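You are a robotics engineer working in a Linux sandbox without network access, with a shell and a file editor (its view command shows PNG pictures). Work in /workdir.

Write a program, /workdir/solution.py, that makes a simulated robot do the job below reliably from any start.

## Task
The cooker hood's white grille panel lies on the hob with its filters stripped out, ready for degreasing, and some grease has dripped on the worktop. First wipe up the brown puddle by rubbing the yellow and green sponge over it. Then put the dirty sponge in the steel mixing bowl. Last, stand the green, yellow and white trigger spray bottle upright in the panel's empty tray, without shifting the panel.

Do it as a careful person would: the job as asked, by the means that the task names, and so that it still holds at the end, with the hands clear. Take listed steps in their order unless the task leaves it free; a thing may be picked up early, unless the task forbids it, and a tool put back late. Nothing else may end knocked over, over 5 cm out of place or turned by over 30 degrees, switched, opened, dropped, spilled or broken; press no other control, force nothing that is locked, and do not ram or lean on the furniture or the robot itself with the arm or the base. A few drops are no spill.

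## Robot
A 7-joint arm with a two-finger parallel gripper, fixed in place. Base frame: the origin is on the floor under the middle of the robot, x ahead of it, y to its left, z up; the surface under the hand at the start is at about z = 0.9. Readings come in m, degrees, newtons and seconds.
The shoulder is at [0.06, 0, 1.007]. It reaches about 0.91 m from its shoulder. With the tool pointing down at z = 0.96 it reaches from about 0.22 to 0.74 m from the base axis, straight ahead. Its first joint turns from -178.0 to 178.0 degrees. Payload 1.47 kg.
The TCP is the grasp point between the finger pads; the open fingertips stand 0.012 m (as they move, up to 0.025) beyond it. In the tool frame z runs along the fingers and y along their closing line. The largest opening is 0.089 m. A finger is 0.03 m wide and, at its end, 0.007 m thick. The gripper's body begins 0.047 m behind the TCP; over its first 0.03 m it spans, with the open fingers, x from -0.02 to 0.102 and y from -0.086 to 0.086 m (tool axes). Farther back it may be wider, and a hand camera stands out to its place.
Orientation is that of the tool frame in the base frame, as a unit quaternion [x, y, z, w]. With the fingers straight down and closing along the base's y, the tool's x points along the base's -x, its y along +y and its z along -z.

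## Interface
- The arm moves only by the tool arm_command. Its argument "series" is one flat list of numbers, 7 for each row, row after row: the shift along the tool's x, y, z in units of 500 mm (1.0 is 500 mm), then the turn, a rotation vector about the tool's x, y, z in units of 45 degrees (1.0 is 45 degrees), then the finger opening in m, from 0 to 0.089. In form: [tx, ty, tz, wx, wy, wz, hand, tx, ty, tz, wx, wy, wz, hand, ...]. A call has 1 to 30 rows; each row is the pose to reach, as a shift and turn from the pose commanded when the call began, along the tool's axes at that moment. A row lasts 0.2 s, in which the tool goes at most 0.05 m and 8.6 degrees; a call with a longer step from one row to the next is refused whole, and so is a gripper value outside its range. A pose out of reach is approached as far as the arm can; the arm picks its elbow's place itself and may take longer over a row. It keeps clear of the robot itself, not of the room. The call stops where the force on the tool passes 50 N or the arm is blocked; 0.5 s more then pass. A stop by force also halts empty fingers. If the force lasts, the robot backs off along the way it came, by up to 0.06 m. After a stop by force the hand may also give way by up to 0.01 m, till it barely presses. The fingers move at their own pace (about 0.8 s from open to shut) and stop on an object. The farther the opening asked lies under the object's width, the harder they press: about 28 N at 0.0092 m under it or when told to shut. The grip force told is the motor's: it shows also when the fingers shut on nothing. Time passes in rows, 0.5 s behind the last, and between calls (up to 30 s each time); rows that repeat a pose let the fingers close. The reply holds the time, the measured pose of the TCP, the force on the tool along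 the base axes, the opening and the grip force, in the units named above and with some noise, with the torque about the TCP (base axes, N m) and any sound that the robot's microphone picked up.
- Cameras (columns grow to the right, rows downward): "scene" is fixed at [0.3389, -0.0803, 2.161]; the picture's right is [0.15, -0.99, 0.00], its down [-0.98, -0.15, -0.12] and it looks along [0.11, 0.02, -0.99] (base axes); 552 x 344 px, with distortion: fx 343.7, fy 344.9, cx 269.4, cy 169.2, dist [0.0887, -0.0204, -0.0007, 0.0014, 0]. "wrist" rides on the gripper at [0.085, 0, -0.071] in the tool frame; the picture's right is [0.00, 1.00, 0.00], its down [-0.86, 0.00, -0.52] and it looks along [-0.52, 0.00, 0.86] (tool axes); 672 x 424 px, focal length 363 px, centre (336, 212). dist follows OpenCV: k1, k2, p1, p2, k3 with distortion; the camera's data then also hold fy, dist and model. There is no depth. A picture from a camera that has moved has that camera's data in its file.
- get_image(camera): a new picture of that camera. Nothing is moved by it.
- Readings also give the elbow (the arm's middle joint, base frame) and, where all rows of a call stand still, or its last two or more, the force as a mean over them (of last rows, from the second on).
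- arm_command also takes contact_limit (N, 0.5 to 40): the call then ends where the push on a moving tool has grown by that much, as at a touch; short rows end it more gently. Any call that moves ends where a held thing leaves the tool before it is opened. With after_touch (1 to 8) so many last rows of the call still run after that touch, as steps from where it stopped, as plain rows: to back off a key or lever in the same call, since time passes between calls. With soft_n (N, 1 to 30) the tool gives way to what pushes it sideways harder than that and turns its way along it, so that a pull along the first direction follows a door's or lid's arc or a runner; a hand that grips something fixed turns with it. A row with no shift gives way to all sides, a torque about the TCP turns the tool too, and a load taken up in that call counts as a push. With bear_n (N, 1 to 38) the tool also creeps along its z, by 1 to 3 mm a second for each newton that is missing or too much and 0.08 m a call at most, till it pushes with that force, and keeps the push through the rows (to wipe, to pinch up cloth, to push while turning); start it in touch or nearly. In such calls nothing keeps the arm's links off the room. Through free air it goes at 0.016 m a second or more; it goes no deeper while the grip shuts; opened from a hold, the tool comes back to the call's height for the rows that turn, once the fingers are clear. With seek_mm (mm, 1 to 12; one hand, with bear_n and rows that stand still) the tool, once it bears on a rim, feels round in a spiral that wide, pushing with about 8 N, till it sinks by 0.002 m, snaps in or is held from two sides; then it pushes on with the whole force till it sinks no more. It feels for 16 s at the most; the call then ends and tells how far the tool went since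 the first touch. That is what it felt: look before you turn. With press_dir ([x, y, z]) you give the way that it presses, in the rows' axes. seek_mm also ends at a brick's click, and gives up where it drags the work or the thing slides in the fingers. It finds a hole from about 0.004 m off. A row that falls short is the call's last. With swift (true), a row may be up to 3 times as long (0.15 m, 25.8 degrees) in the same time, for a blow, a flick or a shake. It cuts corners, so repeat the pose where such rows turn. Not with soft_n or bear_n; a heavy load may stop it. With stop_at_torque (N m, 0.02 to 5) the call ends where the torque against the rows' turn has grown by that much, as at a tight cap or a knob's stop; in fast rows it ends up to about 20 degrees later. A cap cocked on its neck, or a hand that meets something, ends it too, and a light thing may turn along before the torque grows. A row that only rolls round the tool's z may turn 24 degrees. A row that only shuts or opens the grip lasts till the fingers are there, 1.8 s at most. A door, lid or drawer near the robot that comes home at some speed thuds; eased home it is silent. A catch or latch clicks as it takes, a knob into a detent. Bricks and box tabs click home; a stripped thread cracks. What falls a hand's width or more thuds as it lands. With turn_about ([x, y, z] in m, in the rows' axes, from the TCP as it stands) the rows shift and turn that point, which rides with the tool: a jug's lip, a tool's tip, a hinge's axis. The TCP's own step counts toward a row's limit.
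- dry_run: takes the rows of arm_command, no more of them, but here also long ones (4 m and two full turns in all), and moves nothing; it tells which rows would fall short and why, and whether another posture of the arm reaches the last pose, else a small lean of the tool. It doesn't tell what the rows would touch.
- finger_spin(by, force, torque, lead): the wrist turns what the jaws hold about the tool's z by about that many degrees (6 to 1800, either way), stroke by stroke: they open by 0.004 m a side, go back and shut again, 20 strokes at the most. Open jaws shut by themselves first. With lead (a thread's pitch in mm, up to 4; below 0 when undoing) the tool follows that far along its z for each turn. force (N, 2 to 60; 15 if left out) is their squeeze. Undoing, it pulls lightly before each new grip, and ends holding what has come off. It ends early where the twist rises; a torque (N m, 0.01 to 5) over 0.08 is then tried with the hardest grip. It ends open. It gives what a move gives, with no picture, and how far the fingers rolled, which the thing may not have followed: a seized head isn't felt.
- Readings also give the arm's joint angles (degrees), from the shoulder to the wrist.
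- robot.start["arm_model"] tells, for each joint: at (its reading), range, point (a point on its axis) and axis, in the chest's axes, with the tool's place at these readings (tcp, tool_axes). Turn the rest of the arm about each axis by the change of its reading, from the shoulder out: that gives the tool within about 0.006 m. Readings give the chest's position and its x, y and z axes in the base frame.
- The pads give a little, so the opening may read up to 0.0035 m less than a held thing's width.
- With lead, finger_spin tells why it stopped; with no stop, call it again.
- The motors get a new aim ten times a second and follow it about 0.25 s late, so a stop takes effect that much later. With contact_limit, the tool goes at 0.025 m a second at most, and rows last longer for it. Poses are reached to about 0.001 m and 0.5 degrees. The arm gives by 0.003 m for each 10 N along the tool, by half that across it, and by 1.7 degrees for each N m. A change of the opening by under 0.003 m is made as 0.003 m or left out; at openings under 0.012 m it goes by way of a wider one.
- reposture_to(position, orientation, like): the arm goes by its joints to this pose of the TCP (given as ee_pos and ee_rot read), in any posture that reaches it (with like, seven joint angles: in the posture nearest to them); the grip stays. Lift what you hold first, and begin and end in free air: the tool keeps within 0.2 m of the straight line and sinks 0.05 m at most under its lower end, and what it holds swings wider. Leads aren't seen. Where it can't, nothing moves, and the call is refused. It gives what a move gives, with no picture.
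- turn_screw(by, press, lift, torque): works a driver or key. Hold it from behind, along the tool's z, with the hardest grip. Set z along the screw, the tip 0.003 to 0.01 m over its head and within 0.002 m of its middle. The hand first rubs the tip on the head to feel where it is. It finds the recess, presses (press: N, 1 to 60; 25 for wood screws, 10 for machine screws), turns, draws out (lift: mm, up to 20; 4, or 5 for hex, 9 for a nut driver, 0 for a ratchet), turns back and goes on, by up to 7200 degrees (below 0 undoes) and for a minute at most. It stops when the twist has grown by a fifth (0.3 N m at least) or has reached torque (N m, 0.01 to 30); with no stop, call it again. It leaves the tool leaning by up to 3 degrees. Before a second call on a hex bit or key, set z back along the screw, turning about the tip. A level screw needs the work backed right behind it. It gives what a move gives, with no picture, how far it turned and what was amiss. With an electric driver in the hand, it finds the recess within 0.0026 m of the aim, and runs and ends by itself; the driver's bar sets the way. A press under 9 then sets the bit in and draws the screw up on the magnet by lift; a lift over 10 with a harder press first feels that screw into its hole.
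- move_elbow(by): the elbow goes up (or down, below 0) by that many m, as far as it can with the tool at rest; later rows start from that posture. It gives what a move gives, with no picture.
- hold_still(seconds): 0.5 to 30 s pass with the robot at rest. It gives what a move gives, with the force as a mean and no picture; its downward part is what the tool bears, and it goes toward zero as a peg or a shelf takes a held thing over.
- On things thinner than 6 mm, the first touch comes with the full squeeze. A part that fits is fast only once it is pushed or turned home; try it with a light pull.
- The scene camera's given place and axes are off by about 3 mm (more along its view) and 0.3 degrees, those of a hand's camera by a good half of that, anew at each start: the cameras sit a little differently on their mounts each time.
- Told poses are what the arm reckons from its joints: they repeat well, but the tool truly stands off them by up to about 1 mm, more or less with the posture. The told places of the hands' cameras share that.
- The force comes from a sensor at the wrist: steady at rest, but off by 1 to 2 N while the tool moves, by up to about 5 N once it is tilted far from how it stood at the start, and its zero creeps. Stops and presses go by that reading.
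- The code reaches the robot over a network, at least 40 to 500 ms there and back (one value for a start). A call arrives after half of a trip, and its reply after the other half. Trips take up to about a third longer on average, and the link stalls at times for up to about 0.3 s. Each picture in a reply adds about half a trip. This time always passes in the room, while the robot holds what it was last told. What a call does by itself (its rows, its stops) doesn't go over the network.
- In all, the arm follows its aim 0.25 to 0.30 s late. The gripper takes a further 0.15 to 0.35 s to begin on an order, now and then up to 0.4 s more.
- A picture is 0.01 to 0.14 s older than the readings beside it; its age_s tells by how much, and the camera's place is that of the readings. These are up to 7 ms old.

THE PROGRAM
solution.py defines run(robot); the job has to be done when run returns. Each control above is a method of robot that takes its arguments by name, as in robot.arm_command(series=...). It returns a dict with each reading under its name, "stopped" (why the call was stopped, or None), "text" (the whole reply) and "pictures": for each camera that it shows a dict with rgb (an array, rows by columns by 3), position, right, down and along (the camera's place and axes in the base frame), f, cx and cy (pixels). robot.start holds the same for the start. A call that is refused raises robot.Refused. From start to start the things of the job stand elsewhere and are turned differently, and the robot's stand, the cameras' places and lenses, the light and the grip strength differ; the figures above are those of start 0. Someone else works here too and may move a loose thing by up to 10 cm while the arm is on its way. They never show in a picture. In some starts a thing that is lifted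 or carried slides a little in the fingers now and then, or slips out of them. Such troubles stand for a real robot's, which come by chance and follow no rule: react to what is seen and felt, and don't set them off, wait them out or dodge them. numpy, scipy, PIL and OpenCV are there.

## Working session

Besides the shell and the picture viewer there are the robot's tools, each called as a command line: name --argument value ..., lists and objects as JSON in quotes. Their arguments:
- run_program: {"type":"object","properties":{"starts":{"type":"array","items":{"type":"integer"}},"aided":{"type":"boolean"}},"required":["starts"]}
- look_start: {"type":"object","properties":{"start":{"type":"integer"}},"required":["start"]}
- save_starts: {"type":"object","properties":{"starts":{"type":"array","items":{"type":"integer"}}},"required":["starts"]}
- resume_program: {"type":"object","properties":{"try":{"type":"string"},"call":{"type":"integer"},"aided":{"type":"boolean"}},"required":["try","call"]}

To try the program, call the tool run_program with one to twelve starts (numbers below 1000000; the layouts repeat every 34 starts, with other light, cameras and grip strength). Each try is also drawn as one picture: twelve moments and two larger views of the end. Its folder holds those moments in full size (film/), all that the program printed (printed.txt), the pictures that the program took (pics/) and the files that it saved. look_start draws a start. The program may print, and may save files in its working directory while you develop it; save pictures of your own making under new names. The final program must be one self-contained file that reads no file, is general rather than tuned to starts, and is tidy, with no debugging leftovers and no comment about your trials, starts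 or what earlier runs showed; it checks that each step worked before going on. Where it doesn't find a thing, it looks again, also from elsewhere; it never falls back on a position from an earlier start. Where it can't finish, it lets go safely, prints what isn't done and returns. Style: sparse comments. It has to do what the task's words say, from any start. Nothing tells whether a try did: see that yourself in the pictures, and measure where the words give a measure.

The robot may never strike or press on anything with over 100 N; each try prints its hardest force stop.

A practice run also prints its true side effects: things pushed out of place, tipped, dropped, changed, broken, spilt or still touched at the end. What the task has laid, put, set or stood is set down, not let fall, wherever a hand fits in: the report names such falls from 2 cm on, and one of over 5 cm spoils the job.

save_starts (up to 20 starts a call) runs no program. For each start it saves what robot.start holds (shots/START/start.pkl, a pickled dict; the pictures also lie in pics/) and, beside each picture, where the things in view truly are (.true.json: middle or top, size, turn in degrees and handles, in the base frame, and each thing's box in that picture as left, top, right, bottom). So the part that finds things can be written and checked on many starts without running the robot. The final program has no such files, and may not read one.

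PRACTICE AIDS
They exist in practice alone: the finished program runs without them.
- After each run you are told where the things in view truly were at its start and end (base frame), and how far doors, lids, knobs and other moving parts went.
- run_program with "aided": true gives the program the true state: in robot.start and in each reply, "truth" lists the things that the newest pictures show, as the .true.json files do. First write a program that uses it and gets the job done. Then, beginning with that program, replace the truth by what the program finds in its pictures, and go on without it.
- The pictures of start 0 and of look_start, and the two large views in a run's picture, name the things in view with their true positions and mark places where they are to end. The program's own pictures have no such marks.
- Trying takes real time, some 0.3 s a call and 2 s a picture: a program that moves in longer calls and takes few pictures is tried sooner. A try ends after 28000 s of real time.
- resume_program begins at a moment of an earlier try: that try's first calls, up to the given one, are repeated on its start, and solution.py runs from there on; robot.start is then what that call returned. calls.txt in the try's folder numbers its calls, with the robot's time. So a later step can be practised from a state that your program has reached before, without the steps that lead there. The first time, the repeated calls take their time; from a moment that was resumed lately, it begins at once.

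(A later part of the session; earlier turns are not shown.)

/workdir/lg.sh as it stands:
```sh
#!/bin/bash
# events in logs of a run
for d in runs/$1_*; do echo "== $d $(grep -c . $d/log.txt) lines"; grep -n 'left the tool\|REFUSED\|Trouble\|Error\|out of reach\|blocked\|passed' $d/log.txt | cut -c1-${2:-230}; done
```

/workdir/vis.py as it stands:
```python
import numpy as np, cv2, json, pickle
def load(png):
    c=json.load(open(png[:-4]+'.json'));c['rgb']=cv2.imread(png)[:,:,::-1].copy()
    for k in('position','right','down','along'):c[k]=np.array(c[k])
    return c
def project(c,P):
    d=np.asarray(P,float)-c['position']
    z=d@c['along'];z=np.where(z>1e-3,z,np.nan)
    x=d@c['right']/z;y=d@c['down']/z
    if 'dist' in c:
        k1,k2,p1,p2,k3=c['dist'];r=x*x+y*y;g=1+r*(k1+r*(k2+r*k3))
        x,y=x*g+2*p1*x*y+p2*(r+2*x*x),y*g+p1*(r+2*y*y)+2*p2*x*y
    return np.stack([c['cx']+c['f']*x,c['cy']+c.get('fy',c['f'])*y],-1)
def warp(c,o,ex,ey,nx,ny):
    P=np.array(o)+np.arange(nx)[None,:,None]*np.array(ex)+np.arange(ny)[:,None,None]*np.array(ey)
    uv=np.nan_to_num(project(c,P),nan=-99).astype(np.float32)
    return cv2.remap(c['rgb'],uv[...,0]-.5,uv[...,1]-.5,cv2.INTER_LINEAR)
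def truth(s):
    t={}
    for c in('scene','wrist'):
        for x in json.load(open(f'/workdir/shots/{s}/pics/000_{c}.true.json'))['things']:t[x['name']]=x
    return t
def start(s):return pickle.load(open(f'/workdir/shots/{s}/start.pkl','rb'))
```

run_program --starts '[1,3,4,5,6,8,10,11,12,13,14,15]'

```text
start 1: the program ran to its end; ended at 19 s after 15 calls; force stops 0; side effects: sponge is still touched; sponge was laid on the spill, not wiped over it; picture: runs/011_start1/film.png
truly, at the start (base frame, m): sponge middle [0.537, 0.207, 0.916]; steel mixing bowl middle [0.452, -0.161, 0.962], turned 5.0 degrees; degreaser spray bottle middle [0.74, -0.476, 1.019], turned 93.0 degrees; grille panel tray top [0.81, 0.0, 0.947], turned -90.0 degrees; oven temperature dial middle [0.297, -0.198, 0.806], turned to 0.0 degrees (shut 0.0, open 260.0); front left knob middle [0.665, -0.262, 0.92], turned to 0.0 degrees (shut 0.0, open 170.0)
truly, at the end (base frame, m): sponge middle [0.509, 0.26, 1.127]; steel mixing bowl middle [0.452, -0.161, 0.962], turned 5.0 degrees; degreaser spray bottle middle [0.74, -0.476, 1.019], turned 93.0 degrees; grille panel tray top [0.81, 0.0, 0.947], turned -90.0 degrees; large burner cap middle [0.735, 0.135, 0.924], turned -90.0 degrees; oven mode dial middle [0.297, 0.142, 0.806], turned to 0.0 degrees (shut 0.0, open 270.0); left pan support middle [0.85, 0.134, 0.925], turned -90.0 degrees
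truly, parts that move: oven temperature dial turns from 0 (shut) to 260 (open) degrees: 0 at the start, 0 to 0 on the way, 0 at the end; front left knob turns from 0 (shut) to 170 (open) degrees: 0 at the start, 0 to 0 on the way, 0 at the end; oven mode dial turns from 0 (shut) to 270 (open) degrees: 0 at the start, 0 to 0 on the way, 0 at the end; top drawer unit drawer slides from 0 (shut) to 475 (open) mm: 0 at the start, 0 to 0 on the way, 0 at the end
EXC ~~~~^^^^^^^^^^^^^^^^^^^^^^^^^^^^^^^^^^^^^^^^^^^^^^^^^^^
  File "solution.py", line 718, in go_to
    raise Trouble("there is no free way to a pose")
<run_path>.Trouble: there is no free way to a pose

start 3: the program ran to its end; ended at 98 s after 52 calls; force stops 0; side effects: spray tipped; picture: runs/011_start3/film.png
truly, at the start (base frame, m): sponge middle [0.801, 0.244, 0.916]; steel mixing bowl middle [0.383, -0.194, 0.962], turned -143.0 degrees; degreaser spray bottle middle [0.503, -0.625, 1.019], turned -89.0 degrees; grille panel tray top [0.82, -0.254, 0.947], turned -135.0 degrees; spray trigger middle [0.502, -0.601, 1.105], turned to -0.0 degrees (shut 0.0, open 20.0); front left knob middle [0.533, -0.337, 0.92], turned to 0.0 degrees (shut 0.0, open 170.0); kitchen door middle [0.325, -0.674, 0.988], turned to 90.0 degrees (shut 0.0, open 90.0)
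truly, at the end (base frame, m): sponge middle [0.386, -0.208, 0.925]; steel mixing bowl middle [0.383, -0.194, 0.962], turned -143.0 degrees; degreaser spray bottle middle [0.574, -0.516, 0.942], turned 45.0 degrees; grille panel tray top [0.82, -0.254, 0.947], turned -135.0 degrees; back left knob middle [0.643, -0.447, 0.92], turned to 0.0 degrees (shut 0.0, open 170.0); spray trigger middle [0.603, -0.598, 0.963], turned to -0.0 degrees (shut 0.0, open 20.0); back right knob middle [0.698, -0.503, 0.92], turned to 0.0 degrees (shut 0.0, open 170.0); small burner cap middle [0.712, -0.257, 0.924], turned -135.0 degrees; left slide bolt middle [0.809, -0.588, 1.038], slid to 0.0 (shut 0.0, open 0.012); right pan support middle [0.789, -0.34, 0.925], turned -135.0 degrees; kitchen door middle [0.325, -0.674, 0.988], turned to 90.0 degrees (shut 0.0, open 90.0); mint jar cap middle [0.769, -0.732, 1.148], turned 169.0 degrees; mint jar middle [0.769, -0.732, 1.105], turned 169.0 degrees; hood grille panel middle [0.836, -0.27, 0.998], turned -135.0 degrees; basil jar cap middle [0.74, -0.762, 1.148], turned -160.0 degrees; basil jar middle [0.74, -0.762, 1.105], turned -160.0 degrees
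truly, parts that move: spray trigger turns from 0 (shut) to 20 (open) degrees: -0 at the start, -0 to -0 on the way, -0 at the end; front left knob turns from 0 (shut) to 170 (open) degrees: 0 at the start, 0 to 0 on the way, 0 at the end; kitchen door turns from 0 (shut) to 90 (open) degrees: 90 at the start, 90 to 90 on the way, 90 at the end; oven mode dial turns from 0 (shut) to 270 (open) degrees: 0 at the start, 0 to 0 on the way, 0 at the end; top drawer unit drawer slides from 0 (shut) to 475 (open) mm: 0 at the start, 0 to 0 on the way, 0 at the end; oven temperature dial turns from 0 (shut) to 260 (open) degrees: 0 at the start, 0 to 0 on the way, 0 at the end; back left knob turns from 0 (shut) to 170 (open) degrees: 0 at the start, 0 to 0 on the way, 0 at the end; back right knob turns from 0 (shut) to 170 (open) degrees: 0 at the start, 0 to 0 on the way, 0 at the end
EXC  in run
    job.stand_bottle_in_tray()
    ~~~~~~~~~~~~~~~~~~~~~~~~^^
  File "solution.py", line 1124, in stand_bottle_in_tray
    raise Trouble("the bottle lies")
<run_path>.Trouble: the bottle lies

start 4: the program ran to its end; ended at 105 s after 44 calls; force stops 0; side effects: none; picture: runs/011_start4/film.png
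truly, at the start (base frame, m): sponge middle [0.493, 0.358, 0.916]; steel mixing bowl middle [0.419, -0.245, 0.962], turned 176.0 degrees; degreaser spray bottle middle [0.651, -0.544, 1.019], turned -103.0 degrees; grille panel tray top [0.81, 0.0, 0.947], turned -90.0 degrees
truly, at the end (base frame, m): sponge middle [0.436, -0.234, 0.928]; steel mixing bowl middle [0.419, -0.245, 0.962], turned 176.0 degrees; degreaser spray bottle middle [0.798, 0.014, 1.067], turned -54.0 degrees; spray trigger middle [0.784, 0.033, 1.153], turned to -0.0 degrees (shut 0.0, open 20.0); small burner cap middle [0.735, -0.078, 0.924], turned -90.0 degrees; hood grille panel middle [0.832, 0.0, 0.998], turned -90.0 degrees; large burner cap middle [0.735, 0.135, 0.924], turned -90.0 degrees; right pan support middle [0.848, -0.083, 0.925], turned -90.0 degrees; left pan support middle [0.85, 0.134, 0.925], turned -90.0 degrees; medium burner cap middle [0.96, -0.078, 0.924], turned -90.0 degrees; front left knob middle [0.665, -0.262, 0.92], turned to 0.0 degrees (shut 0.0, open 170.0); front right knob middle [0.743, -0.262, 0.92], turned to 0.0 degrees (shut 0.0, open 170.0); medium burner cap middle [0.96, 0.135, 0.924], turned -90.0 degrees; back left knob middle [0.821, -0.262, 0.92], turned to 0.0 degrees (shut 0.0, open 170.0); back right knob middle [0.899, -0.262, 0.92], turned to 0.0 degrees (shut 0.0, open 170.0); right slide bolt middle [1.039, 0.244, 1.038], slid to 0.0 (shut 0.0, open 0.012)
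truly, parts that move: top drawer unit drawer slides from 0 (shut) to 475 (open) mm: 0 at the start, 0 to 0 on the way, 0 at the end; oven mode dial turns from 0 (shut) to 270 (open) degrees: 0 at the start, 0 to 0 on the way, 0 at the end; second drawer unit drawer slides from 0 (shut) to 475 (open) mm: 0 at the start, 0 to 0 on the way, 0 at the end; front left knob turns from 0 (shut) to 170 (open) degrees: 0 at the start, 0 to 0 on the way, 0 at the end; front right knob turns from 0 (shut) to 170 (open) degrees: 0 at the start, 0 to 0 on the way, 0 at the end; oven door turns from 0 (shut) to 88 (open) degrees: -0 at the start, -0 to -0 on the way, -0 at the end; back left knob turns from 0 (shut) to 170 (open) degrees: 0 at the start, 0 to 0 on the way, 0 at the end; kitchen door turns from 0 (shut) to 90 (open) degrees: 90 at the start, 90 to 90 on the way, 90 at the end

start 5: the program ran to its end; ended at 23 s after 15 calls; force stops 0; side effects: sponge is still touched; sponge was laid on the spill, not wiped over it; picture: runs/011_start5/film.png
truly, at the start (base frame, m): sponge middle [0.363, 0.389, 0.916]; steel mixing bowl middle [0.452, -0.278, 0.962], turned 173.0 degrees; degreaser spray bottle middle [0.599, -0.486, 1.019], turned 103.0 degrees; grille panel tray top [0.81, 0.0, 0.947], turned -90.0 degrees
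truly, at the end (base frame, m): sponge middle [0.504, 0.26, 1.126]; steel mixing bowl middle [0.452, -0.278, 0.962], turned 173.0 degrees; degreaser spray bottle middle [0.599, -0.486, 1.019], turned 103.0 degrees; grille panel tray top [0.81, 0.0, 0.947], turned -90.0 degrees; large burner cap middle [0.735, 0.135, 0.924], turned -90.0 degrees; left pan support middle [0.85, 0.134, 0.925], turned -90.0 degrees
truly, parts that move: oven mode dial turns from 0 (shut) to 270 (open) degrees: 0 at the start, 0 to 0 on the way, 0 at the end; top drawer unit drawer slides from 0 (shut) to 475 (open) mm: 0 at the start, 0 to 0 on the way, 0 at the end; second drawer unit drawer slides from 0 (shut) to 475 (open) mm: 0 at the start, 0 to 0 on the way, 0 at the end
EXC ~~~~^^^^^^^^^^^^^^^^^^^^^^^^^^^^^^^^^^^^^^^^^^^^^^^^^^^
  File "solution.py", line 718, in go_to
    raise Trouble("there is no free way to a pose")
<run_path>.Trouble: there is no free way to a pose

start 6: the program ran to its end; ended at 95 s after 43 calls; force stops 0; side effects: none; picture: runs/011_start6/film.png
truly, at the start (base frame, m): sponge middle [0.455, 0.23, 0.916]; steel mixing bowl middle [0.405, -0.231, 0.962], turned -92.0 degrees; degreaser spray bottle middle [0.821, -0.392, 1.019], turned -144.0 degrees; grille panel tray top [0.76, 0.0, 0.947], turned -90.0 degrees
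truly, at the end (base frame, m): sponge middle [0.415, -0.235, 0.923]; steel mixing bowl middle [0.405, -0.231, 0.962], turned -92.0 degrees; degreaser spray bottle middle [0.756, 0.009, 1.067], turned -112.0 degrees; spray trigger middle [0.765, 0.032, 1.153], turned to -0.0 degrees (shut 0.0, open 20.0); small burner cap middle [0.685, -0.078, 0.924], turned -90.0 degrees; hood grille panel middle [0.782, 0.0, 0.998], turned -90.0 degrees; large burner cap middle [0.685, 0.135, 0.924], turned -90.0 degrees; right pan support middle [0.798, -0.083, 0.925], turned -90.0 degrees; left pan support middle [0.8, 0.134, 0.925], turned -90.0 degrees; medium burner cap middle [0.91, -0.078, 0.924], turned -90.0 degrees; front right knob middle [0.693, -0.262, 0.92], turned to 0.0 degrees (shut 0.0, open 170.0); medium burner cap middle [0.91, 0.135, 0.924], turned -90.0 degrees; back left knob middle [0.771, -0.262, 0.92], turned to 0.0 degrees (shut 0.0, open 170.0); back right knob middle [0.849, -0.262, 0.92], turned to 0.0 degrees (shut 0.0, open 170.0); right slide bolt middle [0.989, 0.244, 1.038], slid to 0.0 (shut 0.0, open 0.012); left slide bolt middle [0.989, -0.244, 1.038], slid to 0.0 (shut 0.0, open 0.012)
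truly, parts that move: oven mode dial turns from 0 (shut) to 270 (open) degrees: 0 at the start, 0 to 0 on the way, 0 at the end; top drawer unit drawer slides from 0 (shut) to 475 (open) mm: 0 at the start, 0 to 0 on the way, 0 at the end; oven temperature dial turns from 0 (shut) to 260 (open) degrees: 0 at the start, 0 to 0 on the way, 0 at the end; front right knob turns from 0 (shut) to 170 (open) degrees: 0 at the start, 0 to 0 on the way, 0 at the end; kitchen door turns from 0 (shut) to 90 (open) degrees: 90 at the start, 90 to 90 on the way, 90 at the end; spray trigger turns from 0 (shut) to 20 (open) degrees: -0 at the start, -0 to -0 on the way, -0 at the end; back left knob turns from 0 (shut) to 170 (open) degrees: 0 at the start, 0 to 0 on the way, 0 at the end; left slide bolt slides from 0 (shut) to 12 (open) mm: 0 at the start, 0 to 0 on the way, 0 at the end

start 8: the program ran to its end; ended at 89 s after 44 calls; force stops 0; side effects: none; picture: runs/011_start8/film.png
truly, at the start (base frame, m): sponge middle [0.332, 0.402, 0.916]; steel mixing bowl middle [0.389, -0.321, 0.962], turned 0.0 degrees; degreaser spray bottle middle [0.602, -0.423, 1.019], turned 139.0 degrees; grille panel tray top [0.76, 0.0, 0.947], turned -90.0 degrees
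truly, at the end (base frame, m): sponge middle [0.391, -0.323, 0.92]; steel mixing bowl middle [0.389, -0.321, 0.962], turned 0.0 degrees; degreaser spray bottle middle [0.754, 0.007, 1.067], turned 172.0 degrees; small burner cap middle [0.685, -0.078, 0.924], turned -90.0 degrees; hood grille panel middle [0.782, 0.0, 0.998], turned -90.0 degrees; large burner cap middle [0.685, 0.135, 0.924], turned -90.0 degrees; right pan support middle [0.798, -0.083, 0.925], turned -90.0 degrees; left pan support middle [0.8, 0.135, 0.925], turned -90.0 degrees; front right knob middle [0.693, -0.262, 0.92], turned to 0.0 degrees (shut 0.0, open 170.0); medium burner cap middle [0.91, -0.078, 0.924], turned -90.0 degrees; back left knob middle [0.771, -0.262, 0.92], turned to 0.0 degrees (shut 0.0, open 170.0); medium burner cap middle [0.91, 0.135, 0.924], turned -90.0 degrees; back right knob middle [0.849, -0.262, 0.92], turned to 0.0 degrees (shut 0.0, open 170.0); left slide bolt middle [0.989, -0.244, 1.038], slid to 0.0 (shut 0.0, open 0.012)
truly, parts that move: top drawer unit drawer slides from 0 (shut) to 475 (open) mm: 0 at the start, 0 to 0 on the way, 0 at the end; oven mode dial turns from 0 (shut) to 270 (open) degrees: 0 at the start, 0 to 0 on the way, 0 at the end; oven temperature dial turns from 0 (shut) to 260 (open) degrees: 0 at the start, 0 to 0 on the way, 0 at the end; front left knob turns from 0 (shut) to 170 (open) degrees: 0 at the start, 0 to 0 on the way, 0 at the end; kitchen door turns from 0 (shut) to 90 (open) degrees: 90 at the start, 90 to 90 on the way, 90 at the end; front right knob turns from 0 (shut) to 170 (open) degrees: 0 at the start, 0 to 0 on the way, 0 at the end; back left knob turns from 0 (shut) to 170 (open) degrees: 0 at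 the start, 0 to 0 on the way, 0 at the end; back right knob turns from 0 (shut) to 170 (open) degrees: 0 at the start, 0 to 0 on the way, 0 at the end

start 10: the program ran to its end; ended at 23 s after 17 calls; force stops 0; side effects: sponge is still touched; sponge was laid on the spill, not wiped over it; picture: runs/011_start10/film.png
truly, at the start (base frame, m): sponge middle [0.499, 0.362, 0.916]; steel mixing bowl middle [0.419, -0.202, 0.962], turned 92.0 degrees; degreaser spray bottle middle [0.673, -0.545, 1.019], turned 61.0 degrees; grille panel tray top [0.81, -0.05, 0.947], turned -90.0 degrees; oven temperature dial middle [0.297, -0.248, 0.806], turned to 0.0 degrees (shut 0.0, open 260.0)
truly, at the end (base frame, m): sponge middle [0.386, 0.189, 1.206]; steel mixing bowl middle [0.419, -0.202, 0.962], turned 92.0 degrees; degreaser spray bottle middle [0.673, -0.545, 1.019], turned 61.0 degrees; grille panel tray top [0.81, -0.05, 0.947], turned -90.0 degrees; oven mode dial middle [0.297, 0.092, 0.806], turned to 0.0 degrees (shut 0.0, open 270.0)
truly, parts that move: oven temperature dial turns from 0 (shut) to 260 (open) degrees: 0 at the start, 0 to 0 on the way, 0 at the end; oven mode dial turns from 0 (shut) to 270 (open) degrees: 0 at the start, 0 to 0 on the way, 0 at the end
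EXC ~~~~^^^^^^^^^^^^^^^^^^^^^^^^^^^^^^^^^^^^^^^^^^^^^^^^^^^
  File "solution.py", line 718, in go_to
    raise Trouble("there is no free way to a pose")
<run_path>.Trouble: there is no free way to a pose

start 11: the program ran to its end; ended at 23 s after 28 calls; force stops 0; side effects: sponge is still touched; sponge was laid on the spill, not wiped over it; picture: runs/011_start11/film.png
truly, at the start (base frame, m): sponge middle [0.44, 0.221, 0.916]; steel mixing bowl middle [0.388, -0.217, 0.962], turned -85.0 degrees; degreaser spray bottle middle [0.761, -0.38, 1.019], turned -161.0 degrees; grille panel tray top [0.76, 0.0, 0.947], turned -90.0 degrees
truly, at the end (base frame, m): sponge middle [0.44, 0.22, 0.996]; steel mixing bowl middle [0.388, -0.217, 0.962], turned -85.0 degrees; degreaser spray bottle middle [0.761, -0.38, 1.019], turned -161.0 degrees; grille panel tray top [0.76, 0.0, 0.947], turned -90.0 degrees; large burner cap middle [0.685, 0.135, 0.924], turned -90.0 degrees; left pan support middle [0.8, 0.134, 0.925], turned -90.0 degrees; small burner cap middle [0.685, -0.078, 0.924], turned -90.0 degrees; hood grille panel middle [0.782, 0.0, 0.998], turned -90.0 degrees; top drawer unit drawer middle [0.507, 0.573, 0.778], slid to 0.0 (shut 0.0, open 0.475)
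truly, parts that move: oven mode dial turns from 0 (shut) to 270 (open) degrees: 0 at the start, 0 to 0 on the way, 0 at the end; top drawer unit drawer slides from 0 (shut) to 475 (open) mm: 0 at the start, 0 to 0 on the way, 0 at the end
EXC pose], self.room)
    ~~~~~~~~~~~~~~^^^^^^^^^^^^^^^^^^^
  File "solution.py", line 718, in go_to
    raise Trouble("there is no free way to a pose")
<run_path>.Trouble: there is no free way to a pose

start 12: the program ran to its end; ended at 117 s after 55 calls; force stops 0; side effects: none; picture: runs/011_start12/film.png
truly, at the start (base frame, m): sponge middle [0.53, 0.683, 0.916]; steel mixing bowl middle [0.44, 0.078, 0.962], turned 162.0 degrees; degreaser spray bottle middle [0.825, -0.317, 1.019], turned 89.0 degrees; grille panel tray top [0.81, 0.25, 0.947], turned -90.0 degrees
truly, at the end (base frame, m): sponge middle [0.424, 0.078, 0.925]; steel mixing bowl middle [0.44, 0.078, 0.962], turned 162.0 degrees; degreaser spray bottle middle [0.8, 0.251, 1.067], turned 145.0 degrees; spray trigger middle [0.82, 0.237, 1.153], turned to -0.0 degrees (shut 0.0, open 20.0); small burner cap middle [0.735, 0.172, 0.924], turned -90.0 degrees; hood grille panel middle [0.832, 0.25, 0.998], turned -90.0 degrees; large burner cap middle [0.735, 0.385, 0.924], turned -90.0 degrees; right pan support middle [0.849, 0.167, 0.925], turned -90.0 degrees; left pan support middle [0.85, 0.384, 0.925], turned -90.0 degrees; front right knob middle [0.743, -0.012, 0.92], turned to 0.0 degrees (shut 0.0, open 170.0); medium burner cap middle [0.96, 0.172, 0.924], turned -90.0 degrees; back left knob middle [0.821, -0.012, 0.92], turned to 0.0 degrees (shut 0.0, open 170.0); medium burner cap middle [0.96, 0.385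, 0.924], turned -90.0 degrees; back right knob middle [0.899, -0.012, 0.92], turned to 0.0 degrees (shut 0.0, open 170.0); left slide bolt middle [1.039, 0.006, 1.038], slid to 0.0 (shut 0.0, open 0.012); right slide bolt middle [1.039, 0.494, 1.038], slid to 0.0 (shut 0.0, open 0.012)
truly, parts that move: top drawer unit drawer slides from 0 (shut) to 475 (open) mm: 0 at the start, 0 to 0 on the way, 0 at the end; oven mode dial turns from 0 (shut) to 270 (open) degrees: 0 at the start, 0 to 0 on the way, 0 at the end; oven temperature dial turns from 0 (shut) to 260 (open) degrees: 0 at the start, 0 to 0 on the way, 0 at the end; kitchen door turns from 0 (shut) to 90 (open) degrees: 90 at the start, 90 to 90 on the way, 90 at the end; spray trigger turns from 0 (shut) to 20 (open) degrees: -0 at the start, -0 to -0 on the way, -0 at the end; right slide bolt slides from 0 (shut) to 12 (open) mm: -0 at the start, -0 to -0 on the way, 0 at the end; back right knob turns from 0 (shut) to 170 (open) degrees: 0 at the start, 0 to 0 on the way, 0 at the end; left slide bolt slides from 0 (shut) to 12 (open) mm: 0 at the start, 0 to 0 on the way, 0 at the end

start 13: the program ran to its end; ended at 113 s after 45 calls; force stops 0; side effects: none; picture: runs/011_start13/film.png
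truly, at the start (base frame, m): sponge middle [0.47, 0.304, 0.916]; steel mixing bowl middle [0.41, -0.18, 0.962], turned -90.0 degrees; degreaser spray bottle middle [0.713, -0.527, 1.019], turned 45.0 degrees; grille panel tray top [0.76, 0.0, 0.947], turned -90.0 degrees; oven mode dial middle [0.247, 0.142, 0.806], turned to 0.0 degrees (shut 0.0, open 270.0)
truly, at the end (base frame, m): sponge middle [0.428, -0.183, 0.926]; steel mixing bowl middle [0.41, -0.18, 0.962], turned -90.0 degrees; degreaser spray bottle middle [0.753, -0.012, 1.067], turned 93.0 degrees; spray trigger middle [0.754, -0.036, 1.153], turned to -0.0 degrees (shut 0.0, open 20.0); small burner cap middle [0.685, -0.078, 0.924], turned -90.0 degrees; hood grille panel middle [0.782, 0.0, 0.998], turned -90.0 degrees; large burner cap middle [0.685, 0.135, 0.924], turned -90.0 degrees; right pan support middle [0.798, -0.083, 0.925], turned -90.0 degrees; left pan support middle [0.8, 0.134, 0.925], turned -90.0 degrees; medium burner cap middle [0.91, -0.078, 0.924], turned -90.0 degrees; front right knob middle [0.693, -0.262, 0.92], turned to 0.0 degrees (shut 0.0, open 170.0); medium burner cap middle [0.91, 0.135, 0.924], turned -90.0 degrees; back left knob middle [0.771, -0.262, 0.92], turned to 0.0 degrees (shut 0.0, open 170.0); back right knob middle [0.849, -0.262, 0.92], turned to 0.0 degrees (shut 0.0, open 170.0); right slide bolt middle [0.989, 0.244, 1.038], slid to 0.0 (shut 0.0, open 0.012); left slide bolt middle [0.989, -0.244, 1.038], slid to 0.0 (shut 0.0, open 0.012)
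truly, parts that move: oven mode dial turns from 0 (shut) to 270 (open) degrees: 0 at the start, 0 to 0 on the way, 0 at the end; second drawer unit drawer slides from 0 (shut) to 475 (open) mm: 0 at the start, 0 to 0 on the way, 0 at the end; oven temperature dial turns from 0 (shut) to 260 (open) degrees: 0 at the start, 0 to 0 on the way, 0 at the end; oven door turns from 0 (shut) to 88 (open) degrees: -0 at the start, -0 to -0 on the way, -0 at the end; top drawer unit drawer slides from 0 (shut) to 475 (open) mm: 0 at the start, 0 to 0 on the way, 0 at the end; front right knob turns from 0 (shut) to 170 (open) degrees: 0 at the start, 0 to 0 on the way, 0 at the end; kitchen door turns from 0 (shut) to 90 (open) degrees: 90 at the start, 90 to 90 on the way, 90 at the end; spray trigger turns from 0 (shut) to 20 (open) degrees: -0 at the start, -0 to -0 on the way, -0 at the end

start 14: the program ran to its end; ended at 101 s after 44 calls; force stops 0; side effects: none; picture: runs/011_start14/film.png
truly, at the start (base frame, m): sponge middle [0.325, 0.302, 0.916]; steel mixing bowl middle [0.381, -0.278, 0.962], turned 5.0 degrees; degreaser spray bottle middle [0.619, -0.581, 1.019], turned -56.0 degrees; grille panel tray top [0.76, -0.05, 0.947], turned -90.0 degrees
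truly, at the end (base frame, m): sponge middle [0.393, -0.284, 0.924]; steel mixing bowl middle [0.381, -0.278, 0.962], turned 5.0 degrees; degreaser spray bottle middle [0.747, -0.05, 1.067], turned -8.0 degrees; spray trigger middle [0.723, -0.046, 1.153], turned to -0.0 degrees (shut 0.0, open 20.0); small burner cap middle [0.685, -0.128, 0.924], turned -90.0 degrees; hood grille panel middle [0.782, -0.05, 0.998], turned -90.0 degrees; large burner cap middle [0.685, 0.085, 0.924], turned -90.0 degrees; right pan support middle [0.798, -0.133, 0.925], turned -90.0 degrees; left pan support middle [0.8, 0.084, 0.925], turned -90.0 degrees; medium burner cap middle [0.91, -0.128, 0.924], turned -90.0 degrees; medium burner cap middle [0.91, 0.085, 0.924], turned -90.0 degrees; front right knob middle [0.693, -0.312, 0.92], turned to 0.0 degrees (shut 0.0, open 170.0); back left knob middle [0.771, -0.312, 0.92], turned to 0.0 degrees (shut 0.0, open 170.0); back right knob middle [0.849, -0.312, 0.92], turned to 0.0 degrees (shut 0.0, open 170.0); right slide bolt middle [0.989, 0.194, 1.038], slid to 0.0 (shut 0.0, open 0.012); left slide bolt middle [0.989, -0.294, 1.038], slid to 0.0 (shut 0.0, open 0.012)
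truly, parts that move: oven mode dial turns from 0 (shut) to 270 (open) degrees: 0 at the start, 0 to 0 on the way, 0 at the end; oven door turns from 0 (shut) to 88 (open) degrees: -0 at the start, -0 to -0 on the way, -0 at the end; front right knob turns from 0 (shut) to 170 (open) degrees: 0 at the start, 0 to 0 on the way, 0 at the end; kitchen door turns from 0 (shut) to 90 (open) degrees: 90 at the start, 90 to 90 on the way, 90 at the end; spray trigger turns from 0 (shut) to 20 (open) degrees: -0 at the start, -0 to -0 on the way, -0 at the end; back left knob turns from 0 (shut) to 170 (open) degrees: 0 at the start, 0 to 0 on the way, 0 at the end; back right knob turns from 0 (shut) to 170 (open) degrees: 0 at the start, 0 to 0 on the way, 0 at the end; left slide bolt slides from 0 (shut) to 12 (open) mm: 0 at the start, 0 to 0 on the way, 0 at the end

start 15: the program ran to its end; ended at 95 s after 46 calls; force stops 0; side effects: none; picture: runs/011_start15/film.png
truly, at the start (base frame, m): sponge middle [0.492, 0.346, 0.916]; steel mixing bowl middle [0.405, -0.21, 0.962], turned -86.0 degrees; degreaser spray bottle middle [0.532, -0.575, 1.019], turned 155.0 degrees; grille panel tray top [0.76, 0.0, 0.947], turned -90.0 degrees
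truly, at the end (base frame, m): sponge middle [0.417, -0.225, 0.927]; steel mixing bowl middle [0.405, -0.21, 0.962], turned -86.0 degrees; degreaser spray bottle middle [0.756, 0.006, 1.067], turned -124.0 degrees; spray trigger middle [0.769, 0.026, 1.153], turned to -0.0 degrees (shut 0.0, open 20.0); large burner cap middle [0.685, 0.135, 0.924], turned -90.0 degrees; hood grille panel middle [0.782, 0.0, 0.998], turned -90.0 degrees; small burner cap middle [0.685, -0.078, 0.924], turned -90.0 degrees; left pan support middle [0.8, 0.134, 0.925], turned -90.0 degrees; right pan support middle [0.798, -0.083, 0.925], turned -90.0 degrees; medium burner cap middle [0.91, 0.135, 0.924], turned -90.0 degrees; medium burner cap middle [0.91, -0.078, 0.924], turned -90.0 degrees; front right knob middle [0.693, -0.262, 0.92], turned to 0.0 degrees (shut 0.0, open 170.0); front left knob middle [0.615, -0.262, 0.92], turned to 0.0 degrees (shut 0.0, open 170.0); back left knob middle [0.771, -0.262, 0.92], turned to 0.0 degrees (shut 0.0, open 170.0); back right knob middle [0.849, -0.262, 0.92], turned to 0.0 degrees (shut 0.0, open 170.0); left slide bolt middle [0.989, -0.244, 1.038], slid to 0.0 (shut 0.0, open 0.012)
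truly, parts that move: top drawer unit drawer slides from 0 (shut) to 475 (open) mm: 0 at the start, 0 to 0 on the way, 0 at the end; oven mode dial turns from 0 (shut) to 270 (open) degrees: 0 at the start, 0 to 0 on the way, 0 at the end; second drawer unit drawer slides from 0 (shut) to 475 (open) mm: 0 at the start, 0 to 0 on the way, 0 at the end; oven temperature dial turns from 0 (shut) to 260 (open) degrees: 0 at the start, 0 to 0 on the way, 0 at the end; front left knob turns from 0 (shut) to 170 (open) degrees: 0 at the start, 0 to 0 on the way, 0 at the end; front right knob turns from 0 (shut) to 170 (open) degrees: 0 at the start, 0 to 0 on the way, 0 at the end; back left knob turns from 0 (shut) to 170 (open) degrees: 0 at the start, 0 to 0 on the way, 0 at the end; kitchen door turns from 0 (shut) to 90 (open) degrees: 90 at the start, 90 to 90 on the way, 90 at the end
```

```bash
cd /workdir && ./lg.sh 011 330 | grep -v 'raise\|Trouble' | awk '!s[substr($0,6)]++' | head -60; grep -v 'find_bowl\|img scene' runs/011_start1/log.txt | sed -n '12,20p' | cut -c1-200;  grep -v 'find_bowl\|img scene' runs/011_start11/log.txt | sed -n '12,18p' | cut -c1-200
```

```text
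== runs/011_start1 43 lines
25:13 REFUSED reposture_to it found no way there; nothing moved
== runs/011_start10 45 lines
== runs/011_start11 53 lines
== runs/011_start12 82 lines
== runs/011_start13 68 lines
== runs/011_start14 67 lines
== runs/011_start15 70 lines
== runs/011_start3 89 lines
19:9 t14.8 c0.0 arm_c drag_sponge n3  p[0.644,0.14,1.006] F[0.2,-0.2,-0.4] M[0.02,0.04,-0.01] w0.004 g0.0 q[-44,15,61,110,-17,40,6] stopped in row 3: the held thing left the tool; the commanded pose is now the measured one 
72:48 t94.1 c0.0 arm_c carry_bottle n29  p[0.609,-0.498,1.135] F[-0.1,-0.1,-0.3] M[-0.05,0.15,-0.03] w0.04 g0.0 q[-73,24,35,89,-120,15,110] stopped in row 14: the held thing left the tool; the commanded pose is now the measured one 
== runs/011_start4 67 lines
== runs/011_start5 43 lines
== runs/011_start6 66 lines
== runs/011_start8 67 lines
7 t11.7 c0.0 arm_c take_sponge n1 {'contact_limit': 4} p[0.537,0.207,0.932] F[0.2,0.1,-0.1] M[-0.02,0.04,0.01] w0.0861 g0.0 q[-11,14,37,109,-10,60,-142]  
8 t13.3 c0.0 arm_c grip n1  p[0.537,0.207,0.935] F[-0.5,-0.1,3.8] M[0.0,-0.01,0.0] w0.043 g9.3 q[-11,14,37,108,-10,61,-142]  
9 t14.3 c0.0 arm_c take_sponge n2  p[0.536,0.205,0.959] F[-0.1,0.1,-0.2] M[-0.01,0.0,-0.01] w0.0423 g7.7 q[-12,12,38,106,-8,64,-144]  
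10 t15.9 c0.0 arm_c go_to n5  p[0.508,0.261,1.091] F[0.0,0.3,-0.3] M[-0.05,0.0,0.01] w0.0423 g8.1 q[-5,11,40,86,-7,86,-130]  
11 c0.0 img wrist grease_left
      find_grease -> 1728 pts
13 REFUSED reposture_to it found no way there; nothing moved
14 t19.0 c1.7 arm_c go_to n3  p[0.508,0.26,1.15] F[0.2,0.3,-0.3] M[-0.03,0.04,-0.01] w0.0423 g7.8 q[-2,14,40,72,-9,97,-128]  
15 REFUSED reposture_to it found no way there; nothing moved
7 t10.1 c0.0 arm_c take_sponge n1 {'contact_limit': 4} p[0.44,0.221,0.932] F[0.1,0.2,0.0] M[-0.02,0.01,0.01] w0.0861 g0.1 q[62,32,-47,90,-156,-69,-14]  
8 t11.7 c0.0 arm_c grip n1  p[0.44,0.221,0.935] F[-0.2,0.1,4.7] M[-0.02,0.0,0.0] w0.0424 g9.3 q[62,32,-48,90,-156,-69,-14]  
9 t12.8 c0.0 arm_c take_sponge n2  p[0.439,0.219,0.959] F[-0.2,0.1,-0.3] M[-0.02,-0.02,0.0] w0.0421 g7.3 q[62,30,-48,88,-157,-72,-13]  
10 t14.1 c0.2 arm_c go_to n3  p[0.44,0.219,1.019] F[-0.1,0.2,-0.2] M[-0.03,-0.01,0.0] w0.0421 g7.4 q[61,30,-50,79,-158,-82,-11]  
11 REFUSED reposture_to it found no way there; nothing moved
12 t15.2 c0.0 arm_c go_to n2  p[0.439,0.22,1.019] F[0.0,0.5,-0.1] M[-0.06,-0.01,0.0] w0.0421 g7.8 q[61,30,-50,79,-158,-82,-11]  
13 REFUSED reposture_to it found no way there; nothing moved
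```

```bash
cd /workdir && for d in runs/011_*; do echo == $d; grep 'carry_bottle' $d/log.txt | grep -v img | cut -c1-190 | sed 's/arm_c carry_bottle//; s/{.contact_limit.: 3}//'; done 2>/dev/null | head -70
```

```text
== runs/011_start1
== runs/011_start10
== runs/011_start11
== runs/011_start12
45 t97.8 c0.1  n5  p[0.822,-0.31,1.041] F[0.5,-0.1,-0.4] M[-0.09,-0.04,-0.08] w0.0889 g0.0 q[-2,46,-27,68,-81,24,109]  
48 t106.8 c0.0  n29  p[0.798,0.156,1.134] F[-0.1,-0.6,-4.2] M[0.02,0.04,-0.01] w0.0574 g28.4 q[23,23,-14,86,-100,14,110]  
49 t108.8 c0.0  n6  p[0.794,0.253,1.135] F[-0.3,-0.5,-4.4] M[0.02,0.03,-0.04] w0.0574 g28.2 q[25,28,-10,80,-100,11,108]  
51 t112.2 c0.0  n6  p[0.793,0.253,1.089] F[-0.2,-0.3,-2.3] M[0.01,0.0,-0.04] w0.0574 g27.8 q[26,30,-9,82,-114,13,123] stopped in row 6: the force on the
53 t115.9 c0.0  n7  p[0.692,0.246,1.109] F[0.0,-0.7,-0.3] M[0.03,-0.01,-0.02] w0.0885 g0.0 q[29,9,-8,106,-120,20,127]  
== runs/011_start13
35 t94.2 c0.1  n5  p[0.718,-0.522,1.043] F[0.3,-0.1,-0.1] M[-0.01,-0.01,-0.05] w0.0888 g0.1 q[-26,48,-22,63,-92,13,112]  
38 t103.2 c0.0  n29  p[0.751,-0.045,1.134] F[0.1,-0.3,-4.6] M[0.01,-0.05,-0.01] w0.0573 g27.8 q[-3,12,-3,98,-126,10,129]  
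39 t104.6 c0.0  n3  p[0.752,-0.003,1.136] F[0.1,-0.1,-4.6] M[0.0,-0.05,-0.04] w0.0573 g27.8 q[-2,11,-1,98,-126,9,128]  
41 t108.3 c0.0  n6  p[0.753,-0.005,1.09] F[0.0,0.0,-2.6] M[0.0,-0.04,-0.05] w0.0573 g27.6 q[-4,14,2,101,-139,14,141] stopped in row 6: the force on the 
43 t111.9 c0.0  n7  p[0.655,0.014,1.11] F[0.2,-0.1,-0.2] M[0.01,-0.04,-0.03] w0.0885 g0.1 q[-3,-6,4,122,-136,16,140]  
== runs/011_start14
34 t81.8 c0.1  n4  p[0.623,-0.588,1.042] F[-0.1,0.2,-0.5] M[-0.07,-0.05,-0.02] w0.0887 g0.1 q[-38,42,-16,67,-128,5,140]  
37 t90.8 c0.0  n29  p[0.736,-0.128,1.135] F[0.1,0.2,-5.3] M[-0.04,-0.13,-0.05] w0.0568 g27.0 q[-20,12,6,96,-142,5,141]  
38 t92.6 c0.0  n5  p[0.755,-0.051,1.134] F[0.0,0.4,-4.5] M[-0.01,-0.04,-0.06] w0.0568 g26.9 q[-16,13,10,94,-140,5,138]  
40 t96.0 c0.0  n6  p[0.754,-0.051,1.09] F[0.8,0.6,-3.2] M[0.0,-0.08,-0.08] w0.0568 g27.0 q[-16,15,12,98,-152,10,150] stopped in row 6: the force on the 
42 t99.8 c0.0  n7  p[0.655,-0.035,1.109] F[0.0,0.5,-0.5] M[-0.02,-0.08,-0.08] w0.0887 g0.0 q[-18,-5,13,118,-156,10,159]  
== runs/011_start15
36 t78.2 c0.1  n5  p[0.523,-0.569,1.042] F[1.6,0.3,2.0] M[0.24,0.0,-0.19] w0.0887 g0.0 q[-38,42,5,69,-78,73,106]  
39 t86.1 c0.0  n29  p[0.698,-0.13,1.134] F[1.7,1.7,-3.3] M[0.03,0.2,-0.34] w0.0576 g28.0 q[-20,7,21,106,-86,46,102]  
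40 t88.3 c0.0  n8  p[0.749,-0.002,1.136] F[1.0,2.3,-3.8] M[-0.08,0.13,-0.35] w0.0576 g28.0 q[-20,13,29,100,-90,39,99]  
42 t91.3 c0.0  n6  p[0.749,-0.001,1.09] F[1.5,2.5,-2.5] M[-0.08,0.04,-0.34] w0.0576 g28.6 q[-18,15,28,103,-98,40,108] stopped in row 6: the force on the
44 t94.6 c0.0  n7  p[0.662,0.049,1.11] F[1.0,2.5,0.4] M[-0.1,0.09,-0.37] w0.0887 g0.0 q[-16,-2,30,118,-88,42,108]  
== runs/011_start3
45 t89.1 c0.1  n5  p[0.503,-0.629,1.042] F[0.0,-0.3,-0.3] M[-0.07,0.15,-0.03] w0.0888 g0.1 q[-81,34,33,87,-136,23,123]  
48 t94.1 c0.0  n29  p[0.609,-0.498,1.135] F[-0.1,-0.1,-0.3] M[-0.05,0.15,-0.03] w0.04 g0.0 q[-73,24,35,89,-120,15,110] stopped in row 14: the held thing left the tool; the 
50 t97.4 c0.0  n7  p[0.546,-0.421,1.155] F[-0.1,0.0,-0.2] M[-0.06,0.15,-0.05] w0.0884 g0.0 q[-79,2,36,108,-126,9,128]  
== runs/011_start4
34 t85.4 c0.1  n5  p[0.647,-0.547,1.041] F[0.4,0.8,1.8] M[0.17,0.18,-0.11] w0.0889 g0.0 q[-56,39,17,75,-131,16,124]  
37 t94.4 c0.0  n29  p[0.773,-0.087,1.133] F[1.0,0.6,-2.7] M[0.06,0.27,-0.07] w0.0574 g28.1 q[-38,19,33,93,-128,10,119]  
38 t96.5 c0.0  n6  p[0.799,0.008,1.135] F[1.3,0.4,-2.7] M[0.03,0.29,-0.04] w0.0574 g28.0 q[-31,24,35,88,-124,10,113]  
40 t100.1 c0.0  n6  p[0.798,0.008,1.09] F[1.2,0.1,-1.1] M[0.02,0.22,-0.03] w0.0574 g27.7 q[-34,27,39,91,-137,15,123] stopped in row 6: the force on the 
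42 t104.0 c0.0  n7  p[0.698,0.016,1.109] F[1.2,0.5,1.5] M[0.01,0.27,-0.06] w0.0885 g0.1 q[-46,4,47,111,-150,11,148]  
== runs/011_start5
== runs/011_start6
34 t80.3 c0.1  n5  p[0.811,-0.396,1.043] F[0.4,-0.8,-1.2] M[-0.08,-0.13,0.07] w0.0888 g0.0 q[-16,54,-32,53,-98,-4,123]  
37 t88.5 c0.0  n27  p[0.747,0.002,1.135] F[0.9,0.7,-5.6] M[-0.03,-0.15,-0.07] w0.0567 g27.6 q[-11,12,9,96,-142,4,141]  
39 t91.2 c0.0  n6  p[0.749,0.002,1.1] F[1.3,0.6,-4.3] M[-0.09,-0.24,-0.08] w0.0567 g28.4 q[-14,13,14,99,-151,10,150] stopped in row 6: the force on the 
41 t94.7 c0.0  n7  p[0.649,0.01,1.12] F[0.8,0.8,-1.6] M[-0.03,-0.2,-0.11] w0.0888 g0.1 q[-16,-7,15,118,-157,8,160]  
== runs/011_start8
35 t73.9 c0.1  n5  p[0.592,-0.416,1.042] F[-0.2,0.7,0.0] M[-0.07,0.0,-0.07] w0.0889 g0.0 q[-15,15,-21,106,114,10,-112]  
38 t82.0 c0.0  n29  p[0.743,0.008,1.133] F[0.2,0.4,-4.7] M[-0.03,0.01,-0.03] w0.0574 g26.2 q[9,9,-3,107,59,0,-59]  
40 t85.0 c0.0  n6  p[0.742,0.007,1.09] F[0.0,0.4,-3.3] M[-0.07,-0.02,-0.06] w0.0574 g26.4 q[0,13,9,103,90,-3,-91] stopped in row 6: the force on the too
42 t88.4 c0.0  n7  p[0.642,-0.003,1.109] F[-0.2,0.2,-0.3] M[-0.03,-0.02,-0.03] w0.0885 g0.1 q[-1,-7,8,123,96,-1,-94]  
```

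View /workdir/runs/011_start3/film.png

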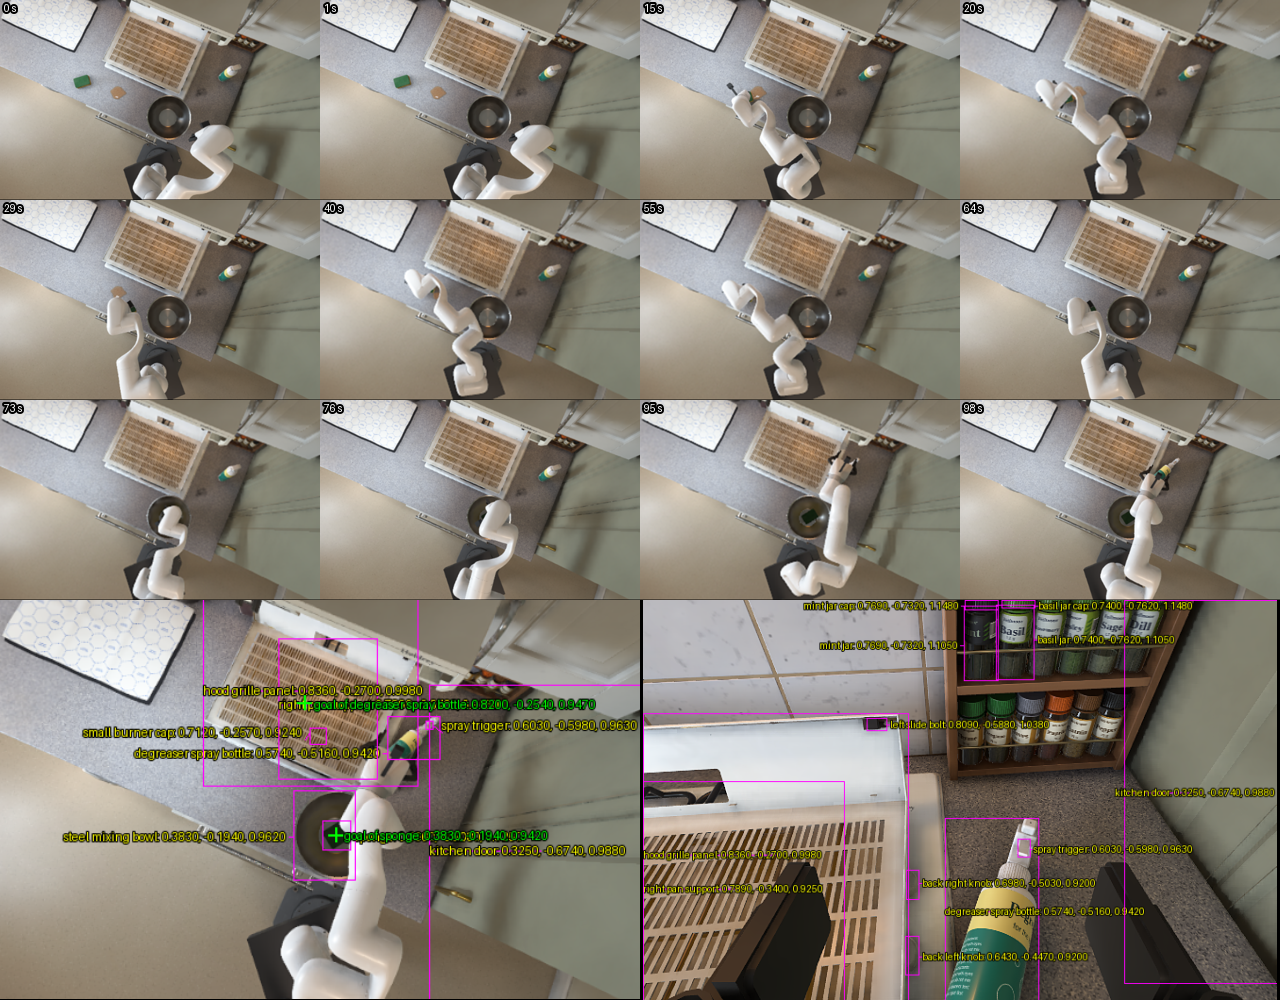

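```bash
cd /workdir && python3 - <<'E'
from vis import *
for s in range(34):
    st=start(s);print(s,np.round(st['joint angles']).astype(int).tolist(),np.round(st['ee_pos'],2).tolist(),end=' | ' if s%2==0 else '\n')
print(start(0)['arm_model'])
E
grep -h 'repos' runs/01[01]_*/log.txt | grep -v REFUSED | cut -c1-170 | sed 's/F\[.*q\[/q[/'
```

```text
0 [72, -34, -31, 82, -21, 126, -147] [0.32, 0.02, 1.29] | 1 [-102, -39, 40, 95, 26, 114, 123] [0.35, -0.14, 1.22]
2 [-42, -25, 15, 83, 8, 121, 156] [0.31, -0.06, 1.29] | 3 [-58, -16, 0, 92, 0, 104, 122] [0.25, -0.3, 1.22]
4 [85, -27, -42, 81, -20, 118, -144] [0.38, 0.08, 1.26] | 5 [-40, -15, 10, 81, 3, 114, 151] [0.36, -0.15, 1.27]
6 [-39, -24, 4, 86, 2, 119, 145] [0.29, -0.14, 1.28] | 7 [82, -36, -32, 82, -23, 128, -139] [0.32, 0.04, 1.29]
8 [-50, -15, 0, 83, 0, 112, 130] [0.28, -0.26, 1.26] | 9 [31, -2, 0, 67, 0, 115, -149] [0.4, 0.2, 1.27]
10 [-111, -38, 45, 87, 30, 119, 122] [0.36, -0.14, 1.24] | 11 [74, -36, -30, 85, -22, 125, -144] [0.32, 0.02, 1.28]
12 [68, -40, -31, 88, -23, 124, -150] [0.32, -0.02, 1.27] | 13 [42, -7, 1, 83, 0, 104, -138] [0.36, 0.27, 1.22]
14 [86, -31, -38, 84, -22, 119, -140] [0.36, 0.08, 1.26] | 15 [66, -28, -28, 78, -16, 126, -149] [0.32, 0.04, 1.3]
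16 [40, -7, 1, 78, 0, 108, -140] [0.36, 0.26, 1.24] | 17 [-40, -25, 8, 86, 4, 119, 150] [0.3, -0.11, 1.28]
18 [-56, -21, 0, 83, 0, 118, 124] [0.22, -0.23, 1.28] | 19 [-53, -15, -1, 86, 0, 110, 126] [0.26, -0.28, 1.24]
20 [93, -46, -32, 86, -31, 131, -132] [0.32, 0.01, 1.27] | 21 [63, -19, -21, 69, -8, 129, -143] [0.3, 0.12, 1.33]
22 [95, -38, -34, 72, -31, 137, -137] [0.32, 0.01, 1.31] | 23 [49, -23, 0, 86, 0, 117, -131] [0.24, 0.21, 1.28]
24 [-39, -25, 6, 88, 3, 118, 148] [0.29, -0.13, 1.27] | 25 [90, -31, -45, 80, -25, 120, -144] [0.39, 0.05, 1.26]
26 [-97, -33, 37, 85, 23, 120, 127] [0.33, -0.13, 1.26] | 27 [-33, -14, -5, 82, -1, 112, 142] [0.33, -0.22, 1.26]
28 [46, -7, 0, 67, 0, 120, -134] [0.3, 0.25, 1.3] | 29 [-35, -21, -3, 80, -1, 121, 142] [0.27, -0.17, 1.3]
30 [48, -18, 1, 75, 0, 123, -130] [0.24, 0.21, 1.31] | 31 [72, -25, -27, 75, -14, 127, -141] [0.31, 0.09, 1.31]
32 [67, -31, -30, 78, -19, 128, -152] [0.32, 0.01, 1.3] | 33 [-58, -14, -1, 80, 0, 113, 121] [0.23, -0.29, 1.26]
{'at': [72.23, -34.06, -30.76, 81.88, -20.86, 126.39, -146.72], 'range': [[-175.0, 175.0], [-116.0, 118.0], [-175.0, 175.0], [-3.0, 181.0], [-175.0, 175.0], [-95.0, 178.0], [-175.0, 175.0]], 'point': [[0.06, 0.0, 0.0], [0.06, 0.0, 0.0], [0.0099, -0.1563, 0.2427], [0.0469, -0.1289, 0.268], [0.2566, -0.0244, 0.5296], [0.2566, -0.0244, 0.5296], [0.3202, 0.0173, 0.4326]], 'axis': [[0.0, 0.0, 1.0], [-0.9523, 0.3051, 0.0], [-0.1709, -0.5334, 0.8284], [-0.6891, 0.6657, 0.2865], [0.6731, 0.4413, 0.5935], [-0.5483, 0.8363, -0.0001], [0.0002, 0.0, -1.0]], 'slides': [False, False, False, False, False, False, False], 'tcp': [0.3202, 0.0173, 0.2828], 'tool_axes': [[-1.0, 0.0006, -0.0002], [0.0006, 1.0, 0.0], [0.0002, 0.0, -1.0]]}
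3 t4.5 c0.2 repos reposture n0  p[0.458,0.599,1.056] q[20,34,51,80,-37,46,20]  
12 t20.7 c0.2 repos reposture n0  p[0.55,0.117,1.199] q[50,-20,-29,109,-15,57,11]  
46 t89.1 c0.2 repos reposture n0  p[0.207,-0.14,1.134] q[4,-52,-8,130,152,-77,-139]  
3 t7.1 c0.2 repos reposture n0  p[0.406,0.414,1.007] q[-74,-26,111,94,25,77,139]  
10 t17.1 c0.1 repos reposture n0  p[0.336,0.234,1.09] q[-40,-49,50,116,36,98,154]  
13 t24.3 c0.9 repos reposture n0  p[0.363,0.16,0.964] q[80,-36,-44,140,-26,69,-114]  
32 t73.2 c1.2 repos reposture n0  p[0.65,-0.308,1.092] q[46,44,-82,104,148,8,-104]  
42 t73.4 c0.6 repos reposture n0  p[0.586,-0.457,1.092] q[-70,16,31,103,-132,20,129]  
3 t6.8 c0.2 repos reposture n0  p[0.545,0.206,1.007] q[-11,12,38,98,-8,73,-145]  
3 t3.5 c0.2 repos reposture n0  p[0.5,0.366,1.007] q[-89,-42,104,83,40,86,146]  
3 t2.6 c0.2 repos reposture n0  p[0.435,0.229,1.007] q[97,-15,-59,118,-14,70,-161]  
5 t7.1 c0.2 repos reposture n0  p[0.44,0.22,1.007] q[62,29,-50,81,-157,-80,-12]  
3 t8.1 c0.2 repos reposture n0  p[0.471,0.306,1.007] q[-75,-41,88,99,41,84,150]  
13 t27.8 c1.1 repos reposture n0  p[0.348,0.147,0.963] q[70,-37,-37,143,-23,69,-132]  
25 t70.5 c0.2 repos reposture n0  p[0.429,-0.183,1.086] q[-70,-17,37,111,10,83,144]  
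33 t87.6 c1.1 repos reposture n0  p[0.655,-0.418,1.092] q[-10,22,-26,95,-105,21,122]  
24 t57.1 c0.2 repos reposture n0  p[0.398,-0.286,1.087] q[-90,-10,45,105,8,82,153]  
32 t75.3 c1.9 repos reposture n0  p[0.553,-0.49,1.092] q[-32,14,-15,100,-135,13,142]  
34 t72.2 c1.2 repos reposture n0  p[0.568,-0.457,1.092] q[-29,36,10,69,-76,86,105]  
3 t3.7 c0.2 repos reposture n0  p[0.731,0.222,1.056] q[-20,32,52,84,-36,45,20]  
43 t83.0 c0.7 repos reposture n0  p[0.45,-0.517,1.092] q[-85,6,33,113,-136,19,137]  
3 t8.2 c0.2 repos reposture n0  p[0.491,0.369,1.007] q[73,22,-40,87,14,76,148]  
10 t21.5 c0.1 repos reposture n0  p[0.385,0.234,1.089] q[-48,-42,57,110,34,95,154]  
3 t7.4 c0.2 repos reposture n0  p[0.37,0.399,1.007] q[-12,15,71,103,-15,72,-105]  
3 t6.9 c0.2 repos reposture n0  p[0.452,0.234,1.007] q[62,-4,-30,114,-2,69,-117]  
32 t74.0 c1.1 repos reposture n0  p[0.717,-0.317,1.092] q[-8,22,-22,91,-133,9,144]  
3 t5.0 c0.2 repos reposture n0  p[0.325,0.411,1.006] q[-16,9,78,108,-10,70,-42]  
24 t52.1 c0.2 repos reposture n0  p[0.395,-0.326,1.086] q[57,-37,-74,97,-36,94,-156]  
32 t66.2 c0.6 repos reposture n0  p[0.475,-0.352,1.172] q[-32,-20,-5,131,56,9,-61]  
```

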